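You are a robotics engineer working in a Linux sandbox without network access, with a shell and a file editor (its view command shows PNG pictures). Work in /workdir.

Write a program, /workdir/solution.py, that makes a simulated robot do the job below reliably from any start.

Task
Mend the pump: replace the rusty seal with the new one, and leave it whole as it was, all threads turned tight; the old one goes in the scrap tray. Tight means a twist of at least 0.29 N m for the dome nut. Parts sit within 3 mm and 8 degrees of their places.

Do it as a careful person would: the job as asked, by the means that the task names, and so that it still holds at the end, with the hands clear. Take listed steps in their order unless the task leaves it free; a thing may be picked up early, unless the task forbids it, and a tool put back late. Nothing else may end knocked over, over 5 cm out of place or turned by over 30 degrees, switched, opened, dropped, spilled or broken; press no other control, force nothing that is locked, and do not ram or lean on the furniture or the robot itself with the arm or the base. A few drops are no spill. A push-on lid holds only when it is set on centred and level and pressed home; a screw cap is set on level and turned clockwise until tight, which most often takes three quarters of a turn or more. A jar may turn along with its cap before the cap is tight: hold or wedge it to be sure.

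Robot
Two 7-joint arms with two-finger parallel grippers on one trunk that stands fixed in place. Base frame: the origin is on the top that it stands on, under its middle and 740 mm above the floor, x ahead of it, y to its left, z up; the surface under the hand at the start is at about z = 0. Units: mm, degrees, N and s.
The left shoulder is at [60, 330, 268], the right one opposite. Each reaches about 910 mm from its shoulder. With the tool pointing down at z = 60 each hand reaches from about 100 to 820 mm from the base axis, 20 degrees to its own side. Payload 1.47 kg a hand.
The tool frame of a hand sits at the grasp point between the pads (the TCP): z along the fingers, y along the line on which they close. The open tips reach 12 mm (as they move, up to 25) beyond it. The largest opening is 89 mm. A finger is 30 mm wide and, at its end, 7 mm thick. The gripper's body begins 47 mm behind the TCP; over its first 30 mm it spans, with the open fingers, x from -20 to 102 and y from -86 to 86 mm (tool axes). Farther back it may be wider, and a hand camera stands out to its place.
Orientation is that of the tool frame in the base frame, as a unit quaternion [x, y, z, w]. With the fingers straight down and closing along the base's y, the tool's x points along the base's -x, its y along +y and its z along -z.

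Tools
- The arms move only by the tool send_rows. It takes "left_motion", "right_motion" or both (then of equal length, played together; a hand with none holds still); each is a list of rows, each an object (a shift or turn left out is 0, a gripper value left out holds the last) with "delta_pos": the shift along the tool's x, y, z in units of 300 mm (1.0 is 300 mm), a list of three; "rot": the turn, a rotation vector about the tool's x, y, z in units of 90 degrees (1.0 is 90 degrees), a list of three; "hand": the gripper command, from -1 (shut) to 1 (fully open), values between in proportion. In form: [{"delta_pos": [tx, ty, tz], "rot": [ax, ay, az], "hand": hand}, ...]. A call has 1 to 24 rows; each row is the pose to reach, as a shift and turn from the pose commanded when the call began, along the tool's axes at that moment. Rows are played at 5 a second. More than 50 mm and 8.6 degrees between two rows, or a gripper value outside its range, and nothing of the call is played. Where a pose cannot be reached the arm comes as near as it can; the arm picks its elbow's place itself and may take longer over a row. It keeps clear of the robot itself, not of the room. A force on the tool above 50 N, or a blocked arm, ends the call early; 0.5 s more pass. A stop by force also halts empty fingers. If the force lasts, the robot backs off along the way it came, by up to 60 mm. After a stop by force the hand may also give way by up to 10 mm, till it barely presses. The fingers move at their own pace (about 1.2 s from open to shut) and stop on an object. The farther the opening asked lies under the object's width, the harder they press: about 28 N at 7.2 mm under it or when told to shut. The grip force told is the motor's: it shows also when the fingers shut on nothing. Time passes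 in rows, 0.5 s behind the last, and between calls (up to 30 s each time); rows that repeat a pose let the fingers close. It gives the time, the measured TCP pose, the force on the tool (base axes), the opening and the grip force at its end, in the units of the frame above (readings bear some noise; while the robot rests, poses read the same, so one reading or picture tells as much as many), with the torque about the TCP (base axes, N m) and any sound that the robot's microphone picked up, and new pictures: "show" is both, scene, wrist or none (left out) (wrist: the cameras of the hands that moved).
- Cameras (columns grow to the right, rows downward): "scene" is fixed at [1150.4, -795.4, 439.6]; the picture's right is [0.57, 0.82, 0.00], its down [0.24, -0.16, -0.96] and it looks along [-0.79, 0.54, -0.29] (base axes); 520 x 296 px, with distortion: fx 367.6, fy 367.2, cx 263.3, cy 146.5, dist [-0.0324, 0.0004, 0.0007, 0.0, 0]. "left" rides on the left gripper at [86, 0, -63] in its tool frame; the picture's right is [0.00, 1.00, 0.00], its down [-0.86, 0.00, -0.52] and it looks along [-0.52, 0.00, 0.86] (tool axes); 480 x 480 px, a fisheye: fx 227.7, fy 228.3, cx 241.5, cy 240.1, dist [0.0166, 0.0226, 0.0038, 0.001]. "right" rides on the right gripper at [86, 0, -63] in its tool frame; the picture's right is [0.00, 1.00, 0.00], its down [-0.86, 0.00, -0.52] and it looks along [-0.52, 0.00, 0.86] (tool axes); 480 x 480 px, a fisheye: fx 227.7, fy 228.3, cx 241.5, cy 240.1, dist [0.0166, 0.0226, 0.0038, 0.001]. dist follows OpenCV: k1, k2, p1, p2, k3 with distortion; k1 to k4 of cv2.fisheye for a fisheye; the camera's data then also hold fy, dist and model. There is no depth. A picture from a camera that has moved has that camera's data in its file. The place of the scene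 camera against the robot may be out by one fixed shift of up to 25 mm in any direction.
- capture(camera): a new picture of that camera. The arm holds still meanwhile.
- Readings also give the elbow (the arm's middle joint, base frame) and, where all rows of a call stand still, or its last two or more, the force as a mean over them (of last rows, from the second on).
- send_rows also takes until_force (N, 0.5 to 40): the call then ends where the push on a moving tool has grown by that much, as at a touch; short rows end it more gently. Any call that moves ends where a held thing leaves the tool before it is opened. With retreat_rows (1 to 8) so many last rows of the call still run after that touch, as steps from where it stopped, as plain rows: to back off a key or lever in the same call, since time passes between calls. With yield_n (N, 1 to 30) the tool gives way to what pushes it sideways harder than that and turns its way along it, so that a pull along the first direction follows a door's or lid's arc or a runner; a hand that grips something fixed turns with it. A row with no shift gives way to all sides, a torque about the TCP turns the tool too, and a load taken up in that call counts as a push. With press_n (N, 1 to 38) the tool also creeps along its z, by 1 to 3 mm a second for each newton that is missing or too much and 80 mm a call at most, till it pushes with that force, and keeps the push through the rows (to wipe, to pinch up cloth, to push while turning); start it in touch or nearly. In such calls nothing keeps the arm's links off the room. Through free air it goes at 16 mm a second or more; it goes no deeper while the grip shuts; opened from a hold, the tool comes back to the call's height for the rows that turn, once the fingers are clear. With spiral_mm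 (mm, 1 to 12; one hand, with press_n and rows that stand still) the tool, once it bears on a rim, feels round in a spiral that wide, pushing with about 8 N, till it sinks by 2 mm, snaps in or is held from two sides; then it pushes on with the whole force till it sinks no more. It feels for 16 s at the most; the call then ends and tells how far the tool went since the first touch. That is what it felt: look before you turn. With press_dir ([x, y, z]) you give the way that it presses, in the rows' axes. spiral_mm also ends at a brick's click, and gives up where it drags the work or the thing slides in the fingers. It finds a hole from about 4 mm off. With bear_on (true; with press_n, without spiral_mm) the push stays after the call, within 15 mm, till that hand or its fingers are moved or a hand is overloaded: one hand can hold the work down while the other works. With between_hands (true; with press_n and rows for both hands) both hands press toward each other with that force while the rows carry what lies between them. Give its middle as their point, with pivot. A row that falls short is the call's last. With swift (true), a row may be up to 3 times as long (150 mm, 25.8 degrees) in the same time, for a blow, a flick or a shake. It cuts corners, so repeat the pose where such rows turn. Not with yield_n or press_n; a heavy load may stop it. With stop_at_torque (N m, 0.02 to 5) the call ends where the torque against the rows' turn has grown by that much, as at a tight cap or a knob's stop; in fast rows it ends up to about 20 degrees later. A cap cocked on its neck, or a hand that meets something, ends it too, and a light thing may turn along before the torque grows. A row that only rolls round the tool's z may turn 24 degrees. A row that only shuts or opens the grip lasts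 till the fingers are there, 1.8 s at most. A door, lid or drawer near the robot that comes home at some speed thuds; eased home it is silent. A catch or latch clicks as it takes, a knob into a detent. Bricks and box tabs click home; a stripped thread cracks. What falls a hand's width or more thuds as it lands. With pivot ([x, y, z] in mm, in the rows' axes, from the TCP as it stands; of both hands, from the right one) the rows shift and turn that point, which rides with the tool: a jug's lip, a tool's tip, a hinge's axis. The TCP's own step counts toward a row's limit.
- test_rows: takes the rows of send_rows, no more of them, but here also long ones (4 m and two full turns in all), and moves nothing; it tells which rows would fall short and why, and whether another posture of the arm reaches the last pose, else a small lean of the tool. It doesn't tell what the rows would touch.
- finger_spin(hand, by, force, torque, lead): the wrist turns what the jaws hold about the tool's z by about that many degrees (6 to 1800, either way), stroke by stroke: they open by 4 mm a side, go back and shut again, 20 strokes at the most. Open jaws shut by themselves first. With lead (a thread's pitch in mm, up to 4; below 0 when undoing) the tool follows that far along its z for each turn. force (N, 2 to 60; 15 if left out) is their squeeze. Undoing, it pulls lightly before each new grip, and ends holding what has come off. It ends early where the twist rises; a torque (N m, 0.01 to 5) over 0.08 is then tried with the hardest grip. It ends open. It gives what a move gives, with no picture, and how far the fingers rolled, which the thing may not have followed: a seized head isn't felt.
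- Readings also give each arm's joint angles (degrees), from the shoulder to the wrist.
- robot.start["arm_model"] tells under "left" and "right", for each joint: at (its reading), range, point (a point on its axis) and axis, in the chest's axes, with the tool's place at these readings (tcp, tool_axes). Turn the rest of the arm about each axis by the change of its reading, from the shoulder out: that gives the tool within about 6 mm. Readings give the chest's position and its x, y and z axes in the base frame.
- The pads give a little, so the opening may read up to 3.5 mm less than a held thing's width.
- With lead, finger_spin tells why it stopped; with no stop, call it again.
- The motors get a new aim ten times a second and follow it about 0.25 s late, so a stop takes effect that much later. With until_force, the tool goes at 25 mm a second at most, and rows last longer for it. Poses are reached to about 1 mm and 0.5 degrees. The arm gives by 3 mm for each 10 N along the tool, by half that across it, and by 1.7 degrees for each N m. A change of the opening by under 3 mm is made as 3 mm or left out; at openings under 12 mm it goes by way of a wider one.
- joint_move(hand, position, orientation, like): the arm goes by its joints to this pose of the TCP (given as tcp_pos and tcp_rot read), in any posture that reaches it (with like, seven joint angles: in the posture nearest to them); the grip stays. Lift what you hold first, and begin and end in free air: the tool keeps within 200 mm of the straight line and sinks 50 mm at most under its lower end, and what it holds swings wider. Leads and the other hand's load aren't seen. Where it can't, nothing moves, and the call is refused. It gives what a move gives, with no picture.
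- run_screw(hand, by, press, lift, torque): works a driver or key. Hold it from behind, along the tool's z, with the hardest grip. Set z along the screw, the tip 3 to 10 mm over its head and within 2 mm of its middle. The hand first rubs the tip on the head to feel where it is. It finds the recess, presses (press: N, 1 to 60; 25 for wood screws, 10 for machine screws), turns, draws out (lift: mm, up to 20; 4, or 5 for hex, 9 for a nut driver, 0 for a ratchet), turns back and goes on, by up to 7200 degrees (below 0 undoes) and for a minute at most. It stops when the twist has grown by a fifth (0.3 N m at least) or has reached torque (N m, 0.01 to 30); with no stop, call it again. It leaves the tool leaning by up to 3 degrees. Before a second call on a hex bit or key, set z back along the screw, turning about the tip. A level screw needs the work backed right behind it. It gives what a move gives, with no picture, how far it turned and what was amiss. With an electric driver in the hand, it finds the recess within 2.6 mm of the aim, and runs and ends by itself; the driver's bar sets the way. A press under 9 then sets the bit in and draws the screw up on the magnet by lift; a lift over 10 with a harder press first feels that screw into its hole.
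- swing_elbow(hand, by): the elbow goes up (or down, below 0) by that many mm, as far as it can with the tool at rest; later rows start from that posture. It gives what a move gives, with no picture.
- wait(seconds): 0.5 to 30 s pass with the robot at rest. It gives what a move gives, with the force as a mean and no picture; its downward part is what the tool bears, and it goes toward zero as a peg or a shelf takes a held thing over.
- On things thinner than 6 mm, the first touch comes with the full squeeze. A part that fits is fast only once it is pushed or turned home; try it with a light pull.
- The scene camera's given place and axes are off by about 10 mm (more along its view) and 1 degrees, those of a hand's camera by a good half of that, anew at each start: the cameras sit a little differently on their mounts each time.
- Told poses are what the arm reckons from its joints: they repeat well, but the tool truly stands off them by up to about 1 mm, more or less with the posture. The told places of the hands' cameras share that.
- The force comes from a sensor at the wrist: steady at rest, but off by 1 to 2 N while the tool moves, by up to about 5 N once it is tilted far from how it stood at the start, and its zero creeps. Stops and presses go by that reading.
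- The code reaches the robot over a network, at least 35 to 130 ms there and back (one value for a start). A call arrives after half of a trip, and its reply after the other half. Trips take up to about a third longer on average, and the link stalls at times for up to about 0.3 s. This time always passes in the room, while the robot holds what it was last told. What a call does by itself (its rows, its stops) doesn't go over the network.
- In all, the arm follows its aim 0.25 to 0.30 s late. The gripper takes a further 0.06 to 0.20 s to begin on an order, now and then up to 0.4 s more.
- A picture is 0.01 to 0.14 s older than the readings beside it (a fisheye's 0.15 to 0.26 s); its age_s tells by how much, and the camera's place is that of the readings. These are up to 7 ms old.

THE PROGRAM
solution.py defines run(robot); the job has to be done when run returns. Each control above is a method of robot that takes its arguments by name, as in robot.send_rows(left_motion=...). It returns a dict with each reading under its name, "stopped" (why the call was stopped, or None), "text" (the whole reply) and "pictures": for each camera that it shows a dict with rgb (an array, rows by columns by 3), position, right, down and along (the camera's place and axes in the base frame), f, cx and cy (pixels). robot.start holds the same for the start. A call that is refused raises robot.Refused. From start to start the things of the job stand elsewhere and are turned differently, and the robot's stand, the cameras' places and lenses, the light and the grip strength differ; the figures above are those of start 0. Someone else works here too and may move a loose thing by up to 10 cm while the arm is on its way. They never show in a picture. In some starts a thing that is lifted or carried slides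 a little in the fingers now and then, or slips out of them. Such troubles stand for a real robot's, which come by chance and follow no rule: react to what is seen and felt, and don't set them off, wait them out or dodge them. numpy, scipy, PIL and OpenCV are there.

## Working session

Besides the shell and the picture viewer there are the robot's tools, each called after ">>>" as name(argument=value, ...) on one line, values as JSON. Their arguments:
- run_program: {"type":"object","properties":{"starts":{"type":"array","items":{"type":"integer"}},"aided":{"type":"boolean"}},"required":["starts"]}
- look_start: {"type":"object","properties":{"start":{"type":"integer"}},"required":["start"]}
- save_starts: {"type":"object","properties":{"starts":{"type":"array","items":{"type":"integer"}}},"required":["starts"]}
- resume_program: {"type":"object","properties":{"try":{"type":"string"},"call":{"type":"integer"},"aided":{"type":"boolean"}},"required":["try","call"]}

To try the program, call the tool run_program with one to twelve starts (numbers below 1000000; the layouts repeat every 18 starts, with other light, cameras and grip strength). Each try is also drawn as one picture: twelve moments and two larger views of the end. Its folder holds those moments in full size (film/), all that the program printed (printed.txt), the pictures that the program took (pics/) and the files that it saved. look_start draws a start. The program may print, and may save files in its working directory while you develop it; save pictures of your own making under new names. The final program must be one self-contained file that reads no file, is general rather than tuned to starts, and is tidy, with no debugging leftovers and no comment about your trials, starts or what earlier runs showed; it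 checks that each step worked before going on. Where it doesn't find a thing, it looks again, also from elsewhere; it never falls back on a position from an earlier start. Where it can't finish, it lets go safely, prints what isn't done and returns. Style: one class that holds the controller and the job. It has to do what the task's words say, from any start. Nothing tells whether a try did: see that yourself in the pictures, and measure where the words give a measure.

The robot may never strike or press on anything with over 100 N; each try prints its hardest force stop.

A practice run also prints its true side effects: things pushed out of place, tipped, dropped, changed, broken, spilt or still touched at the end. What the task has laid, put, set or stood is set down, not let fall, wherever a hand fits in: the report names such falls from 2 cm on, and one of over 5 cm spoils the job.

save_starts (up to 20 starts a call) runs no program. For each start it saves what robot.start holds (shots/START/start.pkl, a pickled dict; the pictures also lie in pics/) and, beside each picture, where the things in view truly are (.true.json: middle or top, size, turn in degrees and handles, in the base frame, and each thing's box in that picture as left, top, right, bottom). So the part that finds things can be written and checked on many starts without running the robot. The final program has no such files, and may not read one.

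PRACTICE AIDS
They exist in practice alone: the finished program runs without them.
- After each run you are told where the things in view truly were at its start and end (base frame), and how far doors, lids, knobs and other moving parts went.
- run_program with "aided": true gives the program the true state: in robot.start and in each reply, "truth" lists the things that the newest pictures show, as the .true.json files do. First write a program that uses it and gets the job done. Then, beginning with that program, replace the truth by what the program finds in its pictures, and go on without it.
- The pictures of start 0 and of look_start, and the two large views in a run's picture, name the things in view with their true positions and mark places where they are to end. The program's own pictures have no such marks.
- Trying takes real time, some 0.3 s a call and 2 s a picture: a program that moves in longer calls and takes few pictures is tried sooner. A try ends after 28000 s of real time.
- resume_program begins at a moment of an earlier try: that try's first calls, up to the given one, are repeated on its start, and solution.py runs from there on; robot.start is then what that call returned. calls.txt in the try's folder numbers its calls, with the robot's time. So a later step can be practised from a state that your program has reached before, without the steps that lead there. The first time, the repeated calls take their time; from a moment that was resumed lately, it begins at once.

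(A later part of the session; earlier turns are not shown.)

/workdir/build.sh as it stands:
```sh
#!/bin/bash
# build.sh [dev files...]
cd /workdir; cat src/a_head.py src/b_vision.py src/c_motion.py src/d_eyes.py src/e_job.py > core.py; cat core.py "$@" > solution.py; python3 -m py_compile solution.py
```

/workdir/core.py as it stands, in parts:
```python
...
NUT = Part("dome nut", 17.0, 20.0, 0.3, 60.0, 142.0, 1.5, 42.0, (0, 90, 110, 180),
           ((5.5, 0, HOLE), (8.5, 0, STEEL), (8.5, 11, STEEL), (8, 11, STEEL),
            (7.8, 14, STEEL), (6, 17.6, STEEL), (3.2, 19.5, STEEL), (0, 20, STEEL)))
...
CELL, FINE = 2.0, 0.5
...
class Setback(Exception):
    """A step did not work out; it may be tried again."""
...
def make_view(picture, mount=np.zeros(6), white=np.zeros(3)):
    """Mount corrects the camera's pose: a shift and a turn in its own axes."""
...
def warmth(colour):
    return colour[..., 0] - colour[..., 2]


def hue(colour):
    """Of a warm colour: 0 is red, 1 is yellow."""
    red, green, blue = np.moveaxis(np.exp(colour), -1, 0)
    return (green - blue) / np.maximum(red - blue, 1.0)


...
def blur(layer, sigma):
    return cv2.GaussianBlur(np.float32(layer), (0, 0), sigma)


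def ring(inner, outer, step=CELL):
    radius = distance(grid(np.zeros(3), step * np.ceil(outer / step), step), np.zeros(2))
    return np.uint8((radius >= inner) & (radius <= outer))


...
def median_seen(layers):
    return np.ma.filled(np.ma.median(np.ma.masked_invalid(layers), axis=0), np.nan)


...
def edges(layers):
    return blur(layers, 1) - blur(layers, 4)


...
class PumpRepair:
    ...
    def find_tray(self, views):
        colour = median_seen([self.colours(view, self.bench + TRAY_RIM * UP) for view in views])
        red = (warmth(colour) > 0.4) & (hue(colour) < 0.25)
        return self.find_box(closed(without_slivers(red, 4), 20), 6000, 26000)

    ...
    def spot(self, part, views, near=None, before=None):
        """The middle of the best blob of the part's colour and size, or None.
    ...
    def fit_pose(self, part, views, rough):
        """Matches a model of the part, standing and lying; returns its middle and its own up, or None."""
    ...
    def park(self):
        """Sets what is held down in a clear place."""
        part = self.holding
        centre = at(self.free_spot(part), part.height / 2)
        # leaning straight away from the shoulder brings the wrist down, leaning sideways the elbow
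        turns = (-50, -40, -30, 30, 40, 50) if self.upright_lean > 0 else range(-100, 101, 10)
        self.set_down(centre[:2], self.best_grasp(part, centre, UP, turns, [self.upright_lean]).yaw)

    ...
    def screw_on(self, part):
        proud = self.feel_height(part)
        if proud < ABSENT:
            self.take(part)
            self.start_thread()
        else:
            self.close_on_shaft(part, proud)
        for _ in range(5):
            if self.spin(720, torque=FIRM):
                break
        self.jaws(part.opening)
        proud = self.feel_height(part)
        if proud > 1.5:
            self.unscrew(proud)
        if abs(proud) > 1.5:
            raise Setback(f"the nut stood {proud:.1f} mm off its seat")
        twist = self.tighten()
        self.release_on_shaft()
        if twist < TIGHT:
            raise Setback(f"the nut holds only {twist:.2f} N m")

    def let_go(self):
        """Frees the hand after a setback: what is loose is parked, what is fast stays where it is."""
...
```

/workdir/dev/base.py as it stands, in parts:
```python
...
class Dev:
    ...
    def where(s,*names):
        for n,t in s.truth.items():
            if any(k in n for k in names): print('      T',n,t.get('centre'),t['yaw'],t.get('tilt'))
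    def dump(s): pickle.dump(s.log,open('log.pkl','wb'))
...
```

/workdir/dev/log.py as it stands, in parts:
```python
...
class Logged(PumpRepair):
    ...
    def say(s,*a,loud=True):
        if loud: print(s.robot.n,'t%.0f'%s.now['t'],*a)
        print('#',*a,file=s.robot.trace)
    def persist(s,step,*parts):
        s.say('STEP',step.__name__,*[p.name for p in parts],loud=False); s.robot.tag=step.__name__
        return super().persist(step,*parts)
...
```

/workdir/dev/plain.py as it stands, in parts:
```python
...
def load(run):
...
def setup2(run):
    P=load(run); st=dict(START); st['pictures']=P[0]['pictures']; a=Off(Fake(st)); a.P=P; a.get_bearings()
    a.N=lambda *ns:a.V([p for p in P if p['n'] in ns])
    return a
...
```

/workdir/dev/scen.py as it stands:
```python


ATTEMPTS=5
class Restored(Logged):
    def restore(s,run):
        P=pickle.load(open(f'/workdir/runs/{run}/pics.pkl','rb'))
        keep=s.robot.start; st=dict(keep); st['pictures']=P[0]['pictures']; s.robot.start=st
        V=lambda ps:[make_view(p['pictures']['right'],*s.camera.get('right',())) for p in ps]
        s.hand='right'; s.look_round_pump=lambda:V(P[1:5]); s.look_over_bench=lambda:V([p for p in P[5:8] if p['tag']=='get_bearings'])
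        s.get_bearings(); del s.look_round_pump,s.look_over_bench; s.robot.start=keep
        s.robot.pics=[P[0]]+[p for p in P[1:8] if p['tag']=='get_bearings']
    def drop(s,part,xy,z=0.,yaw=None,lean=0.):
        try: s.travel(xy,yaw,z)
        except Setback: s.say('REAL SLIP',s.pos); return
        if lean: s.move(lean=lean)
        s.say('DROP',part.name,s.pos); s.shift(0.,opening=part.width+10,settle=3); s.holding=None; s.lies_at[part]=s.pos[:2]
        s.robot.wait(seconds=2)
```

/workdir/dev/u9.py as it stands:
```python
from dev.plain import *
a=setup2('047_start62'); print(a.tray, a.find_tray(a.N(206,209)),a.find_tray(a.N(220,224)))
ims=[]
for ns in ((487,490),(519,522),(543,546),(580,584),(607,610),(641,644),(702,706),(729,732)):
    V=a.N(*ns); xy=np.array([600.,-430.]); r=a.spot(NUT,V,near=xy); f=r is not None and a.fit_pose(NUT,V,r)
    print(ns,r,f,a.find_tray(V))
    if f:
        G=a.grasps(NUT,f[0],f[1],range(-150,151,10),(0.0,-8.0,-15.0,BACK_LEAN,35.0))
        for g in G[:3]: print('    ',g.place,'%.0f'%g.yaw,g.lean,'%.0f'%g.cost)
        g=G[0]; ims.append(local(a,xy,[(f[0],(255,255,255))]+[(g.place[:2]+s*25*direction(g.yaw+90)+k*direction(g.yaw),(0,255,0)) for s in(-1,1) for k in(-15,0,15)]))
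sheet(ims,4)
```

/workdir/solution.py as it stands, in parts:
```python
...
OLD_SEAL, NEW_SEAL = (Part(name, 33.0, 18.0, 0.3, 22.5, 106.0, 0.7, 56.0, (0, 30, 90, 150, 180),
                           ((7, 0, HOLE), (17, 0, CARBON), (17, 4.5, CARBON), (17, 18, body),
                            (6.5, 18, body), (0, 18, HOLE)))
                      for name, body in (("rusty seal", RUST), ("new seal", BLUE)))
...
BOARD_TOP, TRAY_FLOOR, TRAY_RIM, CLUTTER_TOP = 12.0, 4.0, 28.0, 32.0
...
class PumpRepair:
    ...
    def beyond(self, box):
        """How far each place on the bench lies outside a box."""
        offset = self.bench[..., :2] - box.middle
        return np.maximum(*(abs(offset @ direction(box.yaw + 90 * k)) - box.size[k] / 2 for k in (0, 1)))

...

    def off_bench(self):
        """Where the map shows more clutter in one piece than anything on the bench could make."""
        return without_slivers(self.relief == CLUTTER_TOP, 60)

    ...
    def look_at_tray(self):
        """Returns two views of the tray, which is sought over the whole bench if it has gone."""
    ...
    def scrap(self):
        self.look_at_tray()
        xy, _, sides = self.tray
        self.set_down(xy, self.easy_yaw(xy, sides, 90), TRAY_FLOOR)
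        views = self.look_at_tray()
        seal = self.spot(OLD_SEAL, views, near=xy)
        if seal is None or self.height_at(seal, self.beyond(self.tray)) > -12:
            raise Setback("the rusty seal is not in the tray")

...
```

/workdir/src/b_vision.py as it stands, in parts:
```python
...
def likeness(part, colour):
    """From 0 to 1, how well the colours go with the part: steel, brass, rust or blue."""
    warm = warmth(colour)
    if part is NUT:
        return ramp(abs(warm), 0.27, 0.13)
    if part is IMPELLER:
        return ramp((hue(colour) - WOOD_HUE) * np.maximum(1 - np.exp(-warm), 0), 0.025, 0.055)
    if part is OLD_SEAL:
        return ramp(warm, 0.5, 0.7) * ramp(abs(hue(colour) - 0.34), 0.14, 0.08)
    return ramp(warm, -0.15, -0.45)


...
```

View /workdir/tmp.png

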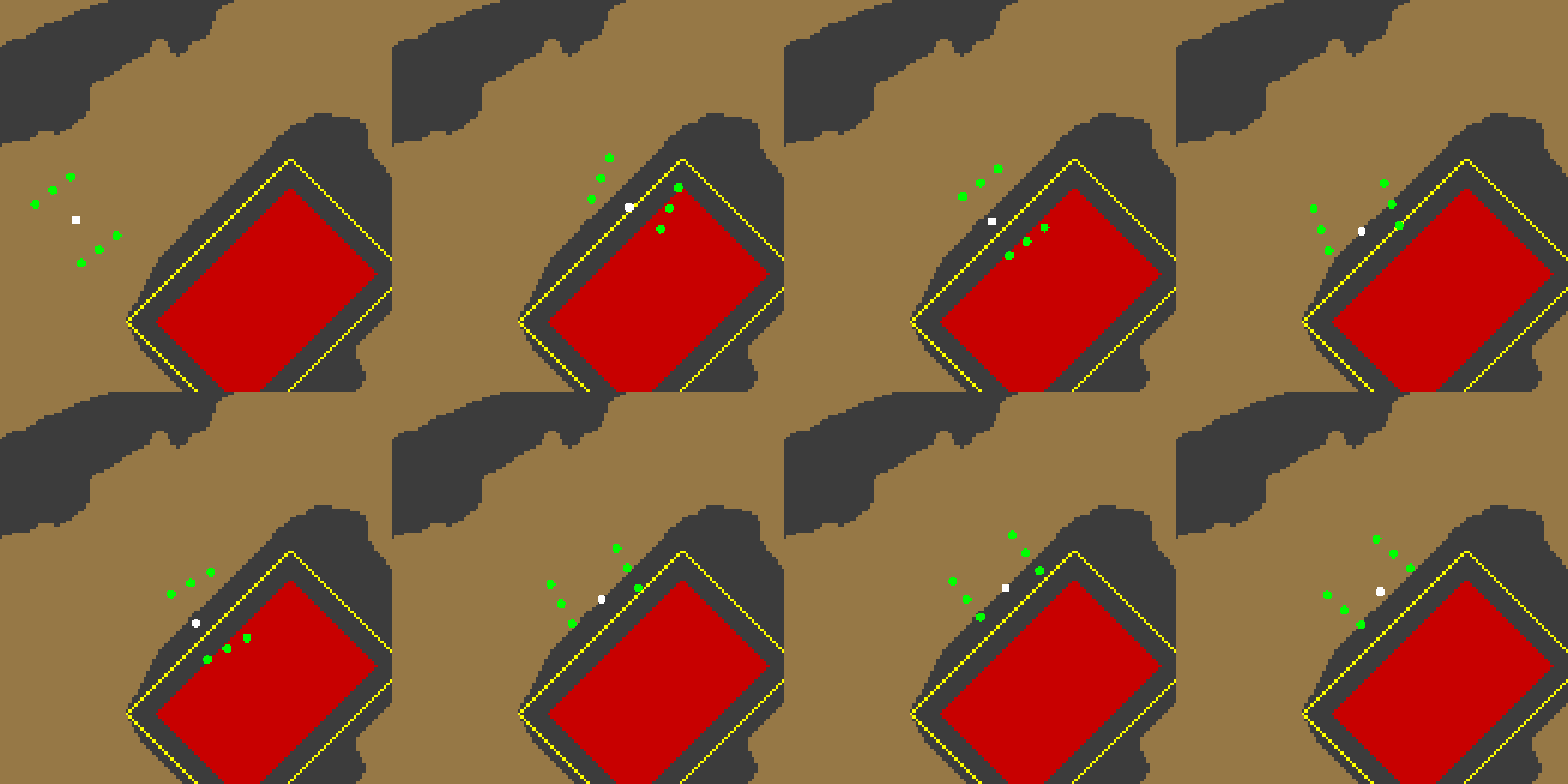

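```bash
cd /workdir && cat dev/cache.py; cat > dev/u10.py <<'E'
from dev.plain import *
import core
from dev.alldata import Scored
import dev.alldata as A
a=setup2('047_start62')
S=[(ns,a.N(*ns)) for ns in ((487,490),(513,516),(519,522),(543,546),(580,584),(607,610),(635,638),(641,644),(702,706),(729,732),(756,759),(780,783),(807,810),(870,873),(897,900))]
S=[(ns,V,a.spot(NUT,V,near=np.array([600.,-430.]))) for ns,V in S]
pickle.dump((a.camera,S),open('dev/nut62.pkl','wb'))
def make(clip,paint):
    def app(part,colour):
        if paint:
            red=cv2.morphologyEx(np.uint8((warmth(colour)>0.4)&(hue(colour)<0.25)),cv2.MORPH_CLOSE,ring(0,paint,FINE))>0
            colour=np.where(red[...,None],median_seen(colour[~red]),colour)
        layers=np.dstack([-np.minimum(abs(warmth(colour)),clip),np.maximum(colour.min(-1),colour[...,0]-clip)/2])
        seen=np.isfinite(layers); filled=blur(np.nan_to_num(layers),8)/np.maximum(blur(seen,8),1e-6)
        return edges(np.where(seen,layers,filled))*seen
    return app
for clip,paint in ((0.9,0),(9,3),(0.9,3)):
    core.appearance=make(clip,paint); print(clip,paint)
    for ns,V,r in S:
        f=r is not None and a.fit_pose(NUT,V,r); print('  ',ns,r,f and f[0]-r,f and f[1],flush=True)
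E
time python3 -m dev.u10
```

```text
from dev.nutdata import *
import os
def light(a):
    a.P=None; a.first_survey=None; a.robot=None; a.now=None; return a
def get(r):
    f=f'/workdir/dev/cache_{r}.pkl'
    if not os.path.exists(f):
        D=[]
        for n in PARTS:
            D+=[(n,)+d for d in pairs([r],n)[:9]]
        if r=='029_start4': a=D[0][3]; D.append(('impeller',r,17,a,a.V([17,18]),dict(centre=[690,-433,9],tilt=180,yaw=0)))
        for d in D: light(d[3])
        pickle.dump(D,open(f,'wb'))
    return pickle.load(open(f,'rb'))
R=['018_start0','018_start2','018_start7','019_start0','025_start7','029_start4']+['026_start%d'%k for k in(4,13,5,10,12,14)]+os.environ.get('MORE','').split()
def data(n): return [d[1:] for r in R for d in get(r) if d[0]==n]
0.9 0
   (487, 490) [ 584. -348.   10.] [ 0. -2.  0.] [0. 0. 1.]
   (513, 516) [ 594. -430.   10.] [1. 0. 0.] [0. 0. 1.]
   (519, 522) [ 596. -430.   10.] [0. 0. 0.] [0. 0. 1.]
   (543, 546) [ 598. -428.   10.] [-0.5 -3.   0. ] [0. 0. 1.]
   (580, 584) [ 586. -436.   10.] [-1.  0.  0.] [0. 0. 1.]
   (607, 610) [ 586. -432.   10.] [ 0. -4.  0.] [0. 0. 1.]
   (635, 638) [ 616. -430.   10.] [-0.5  0.   0. ] [0. 0. 1.]
   (641, 644) [ 616. -430.   10.] [-0.5  0.5  0. ] [0. 0. 1.]
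   (702, 706) [ 614. -430.   10.] [1.5 0.5 0. ] [0. 0. 1.]
   (729, 732) [ 616. -430.   10.] [-0.5  0.   0. ] [0. 0. 1.]
   (756, 759) [ 614. -428.   10.] [ 1.5 -2.   0. ] [0. 0. 1.]
   (780, 783) [ 616. -430.   10.] [-0.5  0.   0. ] [0. 0. 1.]
   (807, 810) [ 616. -428.   10.] [ 0. -2.  0.] [0. 0. 1.]
   (870, 873) [ 614. -430.   10.] [1.5 0.5 0. ] [0. 0. 1.]
   (897, 900) [ 620. -432.   10.] [-0.5 -0.5  0. ] [0. 0. 1.]
9 3
   (487, 490) [ 584. -348.   10.] [ 0. -2.  0.] [0. 0. 1.]
   (513, 516) [ 594. -430.   10.] [1. 0. 0.] [0. 0. 1.]
   (519, 522) [ 596. -430.   10.] [0. 0. 0.] [0. 0. 1.]
   (543, 546) [ 598. -428.   10.] [ 0.  -2.5  0. ] [0. 0. 1.]
   (580, 584) [ 586. -436.   10.] [-0.5  0.   0. ] [0. 0. 1.]
   (607, 610) [ 586. -432.   10.] [-0.5 -4.5  0. ] [0. 0. 1.]
   (635, 638) [ 616. -430.   10.] [-0.5  0.   0. ] [0. 0. 1.]
   (641, 644) [ 616. -430.   10.] [-0.5  0.5  0. ] [0. 0. 1.]
   (702, 706) [ 614. -430.   10.] [1.5 0.5 0. ] [0. 0. 1.]
   (729, 732) [ 616. -430.   10.] [-0.5  0.5  0. ] [0. 0. 1.]
   (756, 759) [ 614. -428.   10.] [ 2.  -1.5  0. ] [0. 0. 1.]
   (780, 783) [ 616. -430.   10.] [0. 0. 0.] [0. 0. 1.]
   (807, 810) [ 616. -428.   10.] [ 0.  -1.5  0. ] [0. 0. 1.]
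   (870, 873) [ 614. -430.   10.] [1.5 0.5 0. ] [0. 0. 1.]
   (897, 900) [ 620. -432.   10.] [-0.5 -0.5  0. ] [0. 0. 1.]
0.9 3
   (487, 490) [ 584. -348.   10.] [ 0. -2.  0.] [0. 0. 1.]
   (513, 516) [ 594. -430.   10.] [1. 0. 0.] [0. 0. 1.]
   (519, 522) [ 596. -430.   10.] [0. 0. 0.] [0. 0. 1.]
   (543, 546) [ 598. -428.   10.] [ 0.  -2.5  0. ] [0. 0. 1.]
   (580, 584) [ 586. -436.   10.] [-0.5  0.   0. ] [0. 0. 1.]
   (607, 610) [ 586. -432.   10.] [ 0. -4.  0.] [0. 0. 1.]
   (635, 638) [ 616. -430.   10.] [-0.5  0.   0. ] [0. 0. 1.]
   (641, 644) [ 616. -430.   10.] [-0.5  0.5  0. ] [0. 0. 1.]
   (702, 706) [ 614. -430.   10.] [1.5 0.5 0. ] [0. 0. 1.]
   (729, 732) [ 616. -430.   10.] [-0.5  0.5  0. ] [0. 0. 1.]
   (756, 759) [ 614. -428.   10.] [ 2.  -1.5  0. ] [0. 0. 1.]
   (780, 783) [ 616. -430.   10.] [-0.5  0.   0. ] [0. 0. 1.]
   (807, 810) [ 616. -428.   10.] [ 0.  -1.5  0. ] [0. 0. 1.]
   (870, 873) [ 614. -430.   10.] [1.5 0.5 0. ] [0. 0. 1.]
   (897, 900) [ 620. -432.   10.] [-0.5 -0.5  0. ] [0. 0. 1.]
real	3m22.042s
user	3m20.390s
sys	0m1.485s
```

```bash
cd /workdir && python3 - <<'E'
from dev.ed import *
s=open('src/b_vision.py').read()
if 'mild' not in s:
    sub('b_vision','''    if part is NUT:
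        layers = np.dstack([-abs(warmth(colour)), colour.min(-1) / 2])
    else:
        layers = np.dstack([likeness(part, colour), colour[..., 2 if part is NEW_SEAL else 1] / 2])
''','''    # deep colours are toned down, so that the lettering on the red tray does not outshine the part
    mild = np.maximum(colour, colour.max(-1, keepdims=True) - 0.9)
    if part is NUT:
        layers = np.dstack([-abs(warmth(mild)), mild.min(-1) / 2])
    else:
        layers = np.dstack([likeness(part, colour), mild[..., 2 if part is NEW_SEAL else 1] / 2])
''')
    sub('d_eyes','''    def off_bench(self):
''','''    def redraw_tray(self):
        """Puts the tray's true walls in place of the blur that distant views make of them."""
        outside = self.beyond(self.tray)
        near = (outside < 25) & np.isin(self.relief, (0, TRAY_FLOOR, CLUTTER_TOP))
        self.relief[near] = np.select([outside < -14, outside < 2], [TRAY_FLOOR, CLUTTER_TOP])[near]

    def off_bench(self):
''')
    sub('e_job','''        views = self.look_at_tray()
        seal =''','''        views = self.look_at_tray()
        self.redraw_tray()
        seal =''')
E
./build.sh; diff old/solution_run047.py solution.py; mkdir -p dev/before && cp dev/all_*.pkl dev/before/ && rm dev/all_*.pkl
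sed -i "s/^ims=\[\]/a.tray=a.find_tray(a.N(220,224)); a.redraw_tray(); ims=[]/" dev/u9.py; python3 -m dev.u9 | cut -c1-130; (nohup python3 -m dev.alldata > dev/alldata.txt 2>&1 &) ; nproc
```

```text
283a284,285
>     # deep colours are toned down, so that the lettering on the red tray does not outshine the part
>     mild = np.maximum(colour, colour.max(-1, keepdims=True) - 0.9)
285c287
<         layers = np.dstack([-abs(warmth(colour)), colour.min(-1) / 2])
---
>         layers = np.dstack([-abs(warmth(mild)), mild.min(-1) / 2])
287c289
<         layers = np.dstack([likeness(part, colour), colour[..., 2 if part is NEW_SEAL else 1] / 2])
---
>         layers = np.dstack([likeness(part, colour), mild[..., 2 if part is NEW_SEAL else 1] / 2])
723a726,731
>     def redraw_tray(self):
>         """Puts the tray's true walls in place of the blur that distant views make of them."""
>         outside = self.beyond(self.tray)
>         near = (outside < 25) & np.isin(self.relief, (0, TRAY_FLOOR, CLUTTER_TOP))
>         self.relief[near] = np.select([outside < -14, outside < 2], [TRAY_FLOOR, CLUTTER_TOP])[near]
> 
1227a1236
>         self.redraw_tray()
Box(middle=array([ 532., -477.]), size=(108.89444732666016, 154.14927673339844), yaw=45.0) Box(middle=array([ 537., -482.]), size=
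(487, 490) [ 584. -348.   10.] (array([ 584., -350.,   10.]), array([0., 0., 1.])) Box(middle=array([ 544.5, -473.5]), size=(128.6
     [ 584. -350.   10.] 128 0.0 0
     [ 584. -350.   10.] 118 0.0 0
     [ 584. -350.   10.] 138 0.0 0
(519, 522) [ 596. -430.   10.] (array([ 596., -430.,   10.]), array([0., 0., 1.])) Box(middle=array([ 551., -468.]), size=(106.066
     [ 599.3 -426.2   10. ] 49 0.0 3
     [ 599.9 -426.8   10. ] 39 0.0 3
     [ 599.9 -426.8   10. ] 219 0.0 4
(543, 546) [ 598. -428.   10.] (array([ 597.5, -431. ,   10. ]), array([0., 0., 1.])) Box(middle=array([ 545.5, -477.5]), size=(12
     [ 600.  -426.7   10. ] 59 0.0 3
     [ 600.8 -427.2   10. ] 49 0.0 3
     [ 601.4 -427.8   10. ] 39 0.0 3
(580, 584) [ 586. -436.   10.] (array([ 585., -436.,   10.]), array([0., 0., 1.])) Box(middle=array([ 530.8, -459.4]), size=(125.8
     [ 591.6 -428.5   10. ] 49 0.0 16
     [ 591.6 -428.5   10. ] 229 0.0 16
     [ 591.6 -428.5   10. ] 229 -8.0 18
(607, 610) [ 586. -432.   10.] (array([ 586., -436.,   10.]), array([0., 0., 1.])) Box(middle=array([ 537.8, -464.6]), size=(124.9
     [ 592.6 -428.5   10. ] 49 -8.0 10
     [ 592.6 -428.5   10. ] 49 0.0 12
     [ 592.6 -428.5   10. ] 229 0.0 13
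(641, 644) [ 616. -430.   10.] (array([ 615.5, -429.5,   10. ]), array([0., 0., 1.])) Box(middle=array([ 564.5, -463.5]), size=(10
     [ 615.5 -429.5   10. ] 80 0.0 1
     [ 615.5 -429.5   10. ] 70 0.0 1
     [ 615.5 -429.5   10. ] 60 0.0 1
(702, 706) [ 614. -430.   10.] (array([ 615.5, -429.5,   10. ]), array([0., 0., 1.])) Box(middle=array([ 565., -463.]), size=(107.
     [ 615.5 -429.5   10. ] 80 0.0 1
     [ 615.5 -429.5   10. ] 70 0.0 1
     [ 615.5 -429.5   10. ] 60 0.0 1
(729, 732) [ 616. -430.   10.] (array([ 615.5, -430. ,   10. ]), array([0., 0., 1.])) Box(middle=array([ 559. , -472.6]), size=(12
     [ 615.5 -430.    10. ] 80 0.0 1
     [ 615.5 -430.    10. ] 70 0.0 1
     [ 615.5 -430.    10. ] 60 0.0 1
2
```

View /workdir/tmp.png

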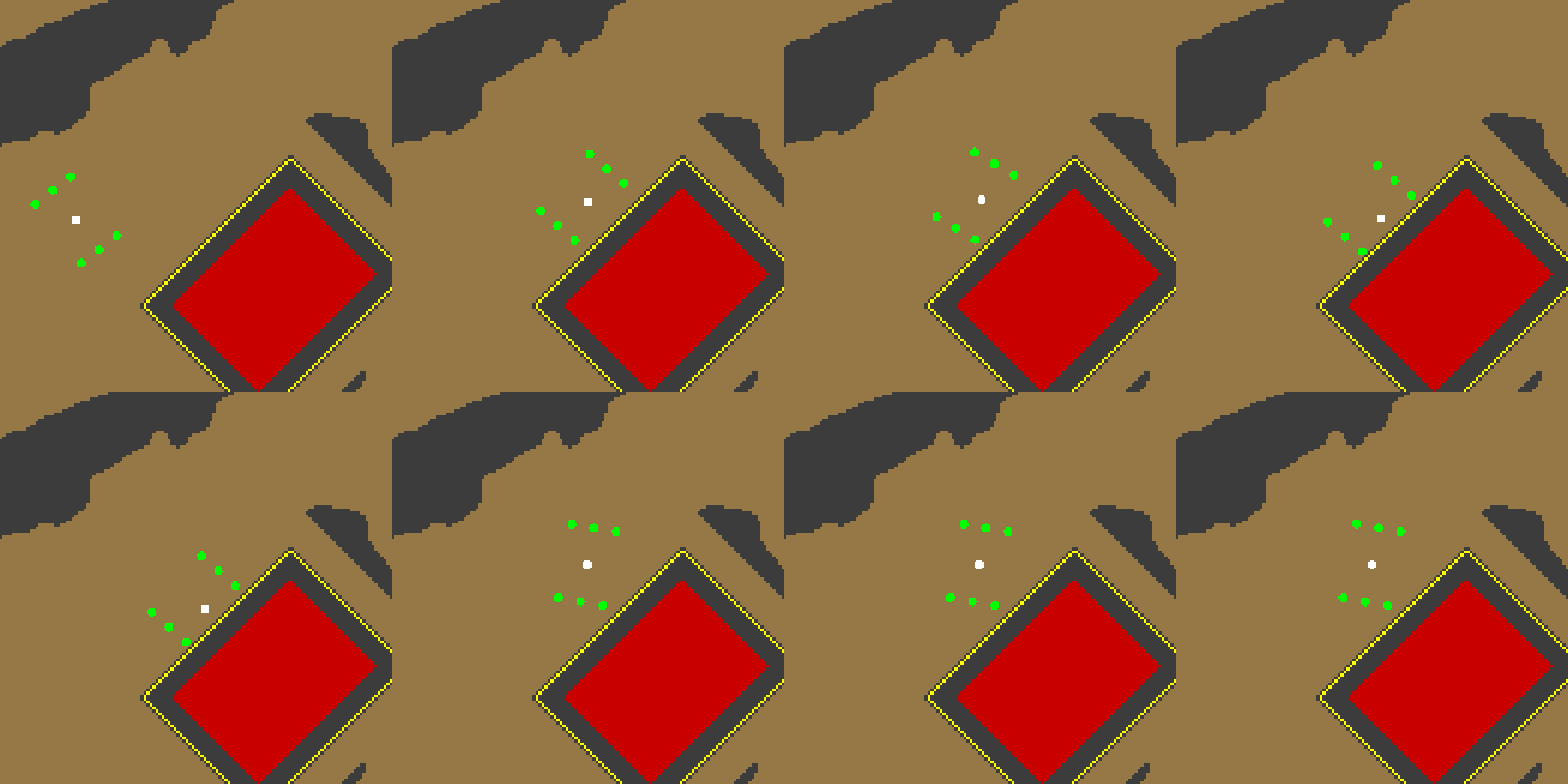

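```bash
cd /workdir && for i in $(seq 56); do pgrep -f dev.alldata >/dev/null || break; sleep 10; done; ls dev/all_*.pkl | wc -l; python3 - <<'E'
import pickle,glob,os
for f in sorted(glob.glob('/workdir/dev/all_*.pkl')):
    N=pickle.load(open(f,'rb')); O={d[1]:d for d in pickle.load(open('/workdir/dev/before/'+os.path.basename(f),'rb'))}
    for d in N:
        o=O.get(d[1]); r=d[4][0][0]/d[4][1][0]
        if o is None: print('new',d); continue
        q=o[4][0][0]/o[4][1][0]
        if (r>0.87)!=(q>0.87) or abs(r/q-1)>0.1 or max(x[0] for x in d[4])<0.85*max(x[0] for x in o[4]): print(d[0],d[1],d[2],d[3],o[4],'->',d[4],'%.2f %.2f'%(q,r))
E
```

```text
28
032_start26 430 dome nut None [(3.69, 1.0), (2.38, 0.0)] -> [(3.54, 1.0), (2.04, 0.0)] 1.55 1.74
042_start36 281 new seal None [(2.33, 1.0), (6.37, 0.0)] -> [(2.35, 1.0), (5.77, 0.0)] 0.37 0.41
042_start36 734 dome nut None [(3.01, 1.0), (2.68, 0.0)] -> [(3.02, 1.0), (1.55, 0.0)] 1.12 1.95
042_start37 194 rusty seal None [(10.34, 1.0), (4.68, 0.87)] -> [(10.88, 1.0), (5.84, 0.87)] 2.21 1.86
042_start45 182 rusty seal None [(2.24, 1.0), (3.78, 0.0)] -> [(2.97, 1.0), (6.19, 0.0)] 0.59 0.48
042_start45 476 rusty seal None [(9.91, 1.0), (4.02, 0.87)] -> [(10.46, 1.0), (5.45, 0.87)] 2.47 1.92
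044_start59 112 dome nut 0 [(4.08, 1.0), (2.71, -0.34)] -> [(4.08, 1.0), (1.78, -0.34)] 1.51 2.29
```

```bash
cd /workdir && cmp core.py solution.py && awk 'length>120' solution.py; python3 -m dev.u8 2>&1 | awk '{n++; if ($3!=$4) print "DIFF", $0} END {print n, "cases"}'
```

```text
33 cases
```

>>> run_program(starts=[62])

```text
start 62: the program ran to its end; ended at 1223 s after 600 calls; force stops 0; side effects: none; picture: runs/048_start62/film.png
truly, at the start (base frame, mm): new seal middle [303.0, 52.0, 21.0], turned -41.0 degrees; impeller middle [389.0, -247.0, 133.0], turned 135.0 degrees; dome nut middle [389.0, -247.0, 152.0], turned 135.0 degrees; rusty seal middle [389.0, -247.0, 115.0], turned 135.0 degrees; scrap tray top [537.0, -481.0, 4.0], turned 135.0 degrees; coolant pump middle [389.0, -247.0, 76.0], turned 135.0 degrees; spares board middle [266.0, 8.0, 6.0], turned 130.0 degrees
truly, at the end (base frame, mm): new seal middle [389.0, -247.0, 115.0], turned -39.0 degrees; impeller middle [389.0, -247.0, 133.0], turned 134.0 degrees; dome nut middle [389.0, -247.0, 152.0], turned 82.0 degrees; rusty seal middle [537.0, -482.0, 13.0], turned 135.0 degrees; scrap tray top [538.0, -481.0, 4.0], turned 135.0 degrees; scrap tray middle [538.0, -481.0, 14.0], turned 135.0 degrees; coolant pump middle [389.0, -247.0, 76.0], turned 135.0 degrees; pump spanner middle [688.0, -367.0, 25.0], turned 121.0 degrees; leaflet middle [260.0, -650.0, 133.0], turned 128.0 degrees; spanner rest middle [688.0, -367.0, 11.0], turned 121.0 degrees
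The pump is mended.
```

```bash
cd /workdir && python3 - <<'E'
from dev.plain import *
pickle.dump(load('047_start62'),open('/workdir/runs/047_start62/pics.pkl','wb'))
E
cat > dev/s9.py <<'E'
class Scenario(Restored):
    def main(s):
        s.restore('047_start62'); s.hand='right'; s.lies_at={NUT:np.array([584.,-350.])}
        P=pickle.load(open('/workdir/runs/047_start62/pics.pkl','rb'))
        s.tray=s.find_tray([make_view(p['pictures']['right'],*s.camera['right']) for p in P if p['n'] in(220,224)]); s.redraw_tray()
        s.persist(s.take,NUT); s.say('holding',s.holding and s.holding.name,s.width); s.park(); s.look_at_tray()
E
./build.sh dev/log.py dev/scen.py dev/s9.py
```

```text
(no output)
```

>>> resume_program(try="047_start62", call=470)

```text
start 62: the program ran to its end; ended at 1016 s after 81 calls; force stops 0; side effects: none; picture: runs/049_start62/film.png
truly, at the start (base frame, mm): new seal middle [303.0, 52.0, 21.0], turned -41.0 degrees; impeller middle [389.0, -247.0, 133.0], turned 135.0 degrees; dome nut middle [389.0, -247.0, 152.0], turned 135.0 degrees; rusty seal middle [389.0, -247.0, 115.0], turned 135.0 degrees; scrap tray top [537.0, -481.0, 4.0], turned 135.0 degrees; coolant pump middle [389.0, -247.0, 76.0], turned 135.0 degrees; spares board middle [266.0, 8.0, 6.0], turned 130.0 degrees
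truly, at the end (base frame, mm): new seal middle [389.0, -247.0, 115.0], turned -38.0 degrees; impeller middle [389.0, -247.0, 133.0], turned 136.0 degrees; dome nut middle [582.0, -357.0, 10.0], turned -113.0 degrees; rusty seal middle [538.0, -482.0, 13.0], turned 135.0 degrees; scrap tray top [538.0, -481.0, 4.0], turned 135.0 degrees; scrap tray middle [538.0, -481.0, 14.0], turned 135.0 degrees; pump spanner middle [688.0, -367.0, 25.0], turned 121.0 degrees; spanner rest middle [688.0, -367.0, 11.0], turned 121.0 degrees; coolant pump middle [389.0, -247.0, 76.0], turned 135.0 degrees; leaflet middle [260.0, -650.0, 133.0], turned 128.0 degrees
0 t876 axis [ 389. -248.] yaw 44.6  seal [300.  60.] tray [ 532. -477.]
61 t992 holding dome nut 16.7
elbow min -242 z 486 J3 28 t 1015.5 calls 76 cpu 21
```

```bash
cd /workdir && python3 - <<'E'
from dev.ed import *
if 'The dome nut holds' not in open('src/e_job.py').read():
    sub('e_job','''            raise Setback(f"the nut holds only {twist:.2f} N m")
''','''            raise Setback(f"the nut holds only {twist:.2f} N m")
        print(f"The dome nut holds {twist:.2f} N m.")
''')
E
./build.sh && cmp core.py solution.py && awk 'length>120' solution.py; grep -c "pickle\|truth\|open(" solution.py; tail -4 solution.py; cp solution.py old/solution_run050.py; rm -rf old/src_run050; cp -r src old/src_run050; md5sum solution.py
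```

```text
0


def run(robot):
    PumpRepair(robot).run()
ab2652c03a93e60cd9791fc628a49f79  solution.py
```

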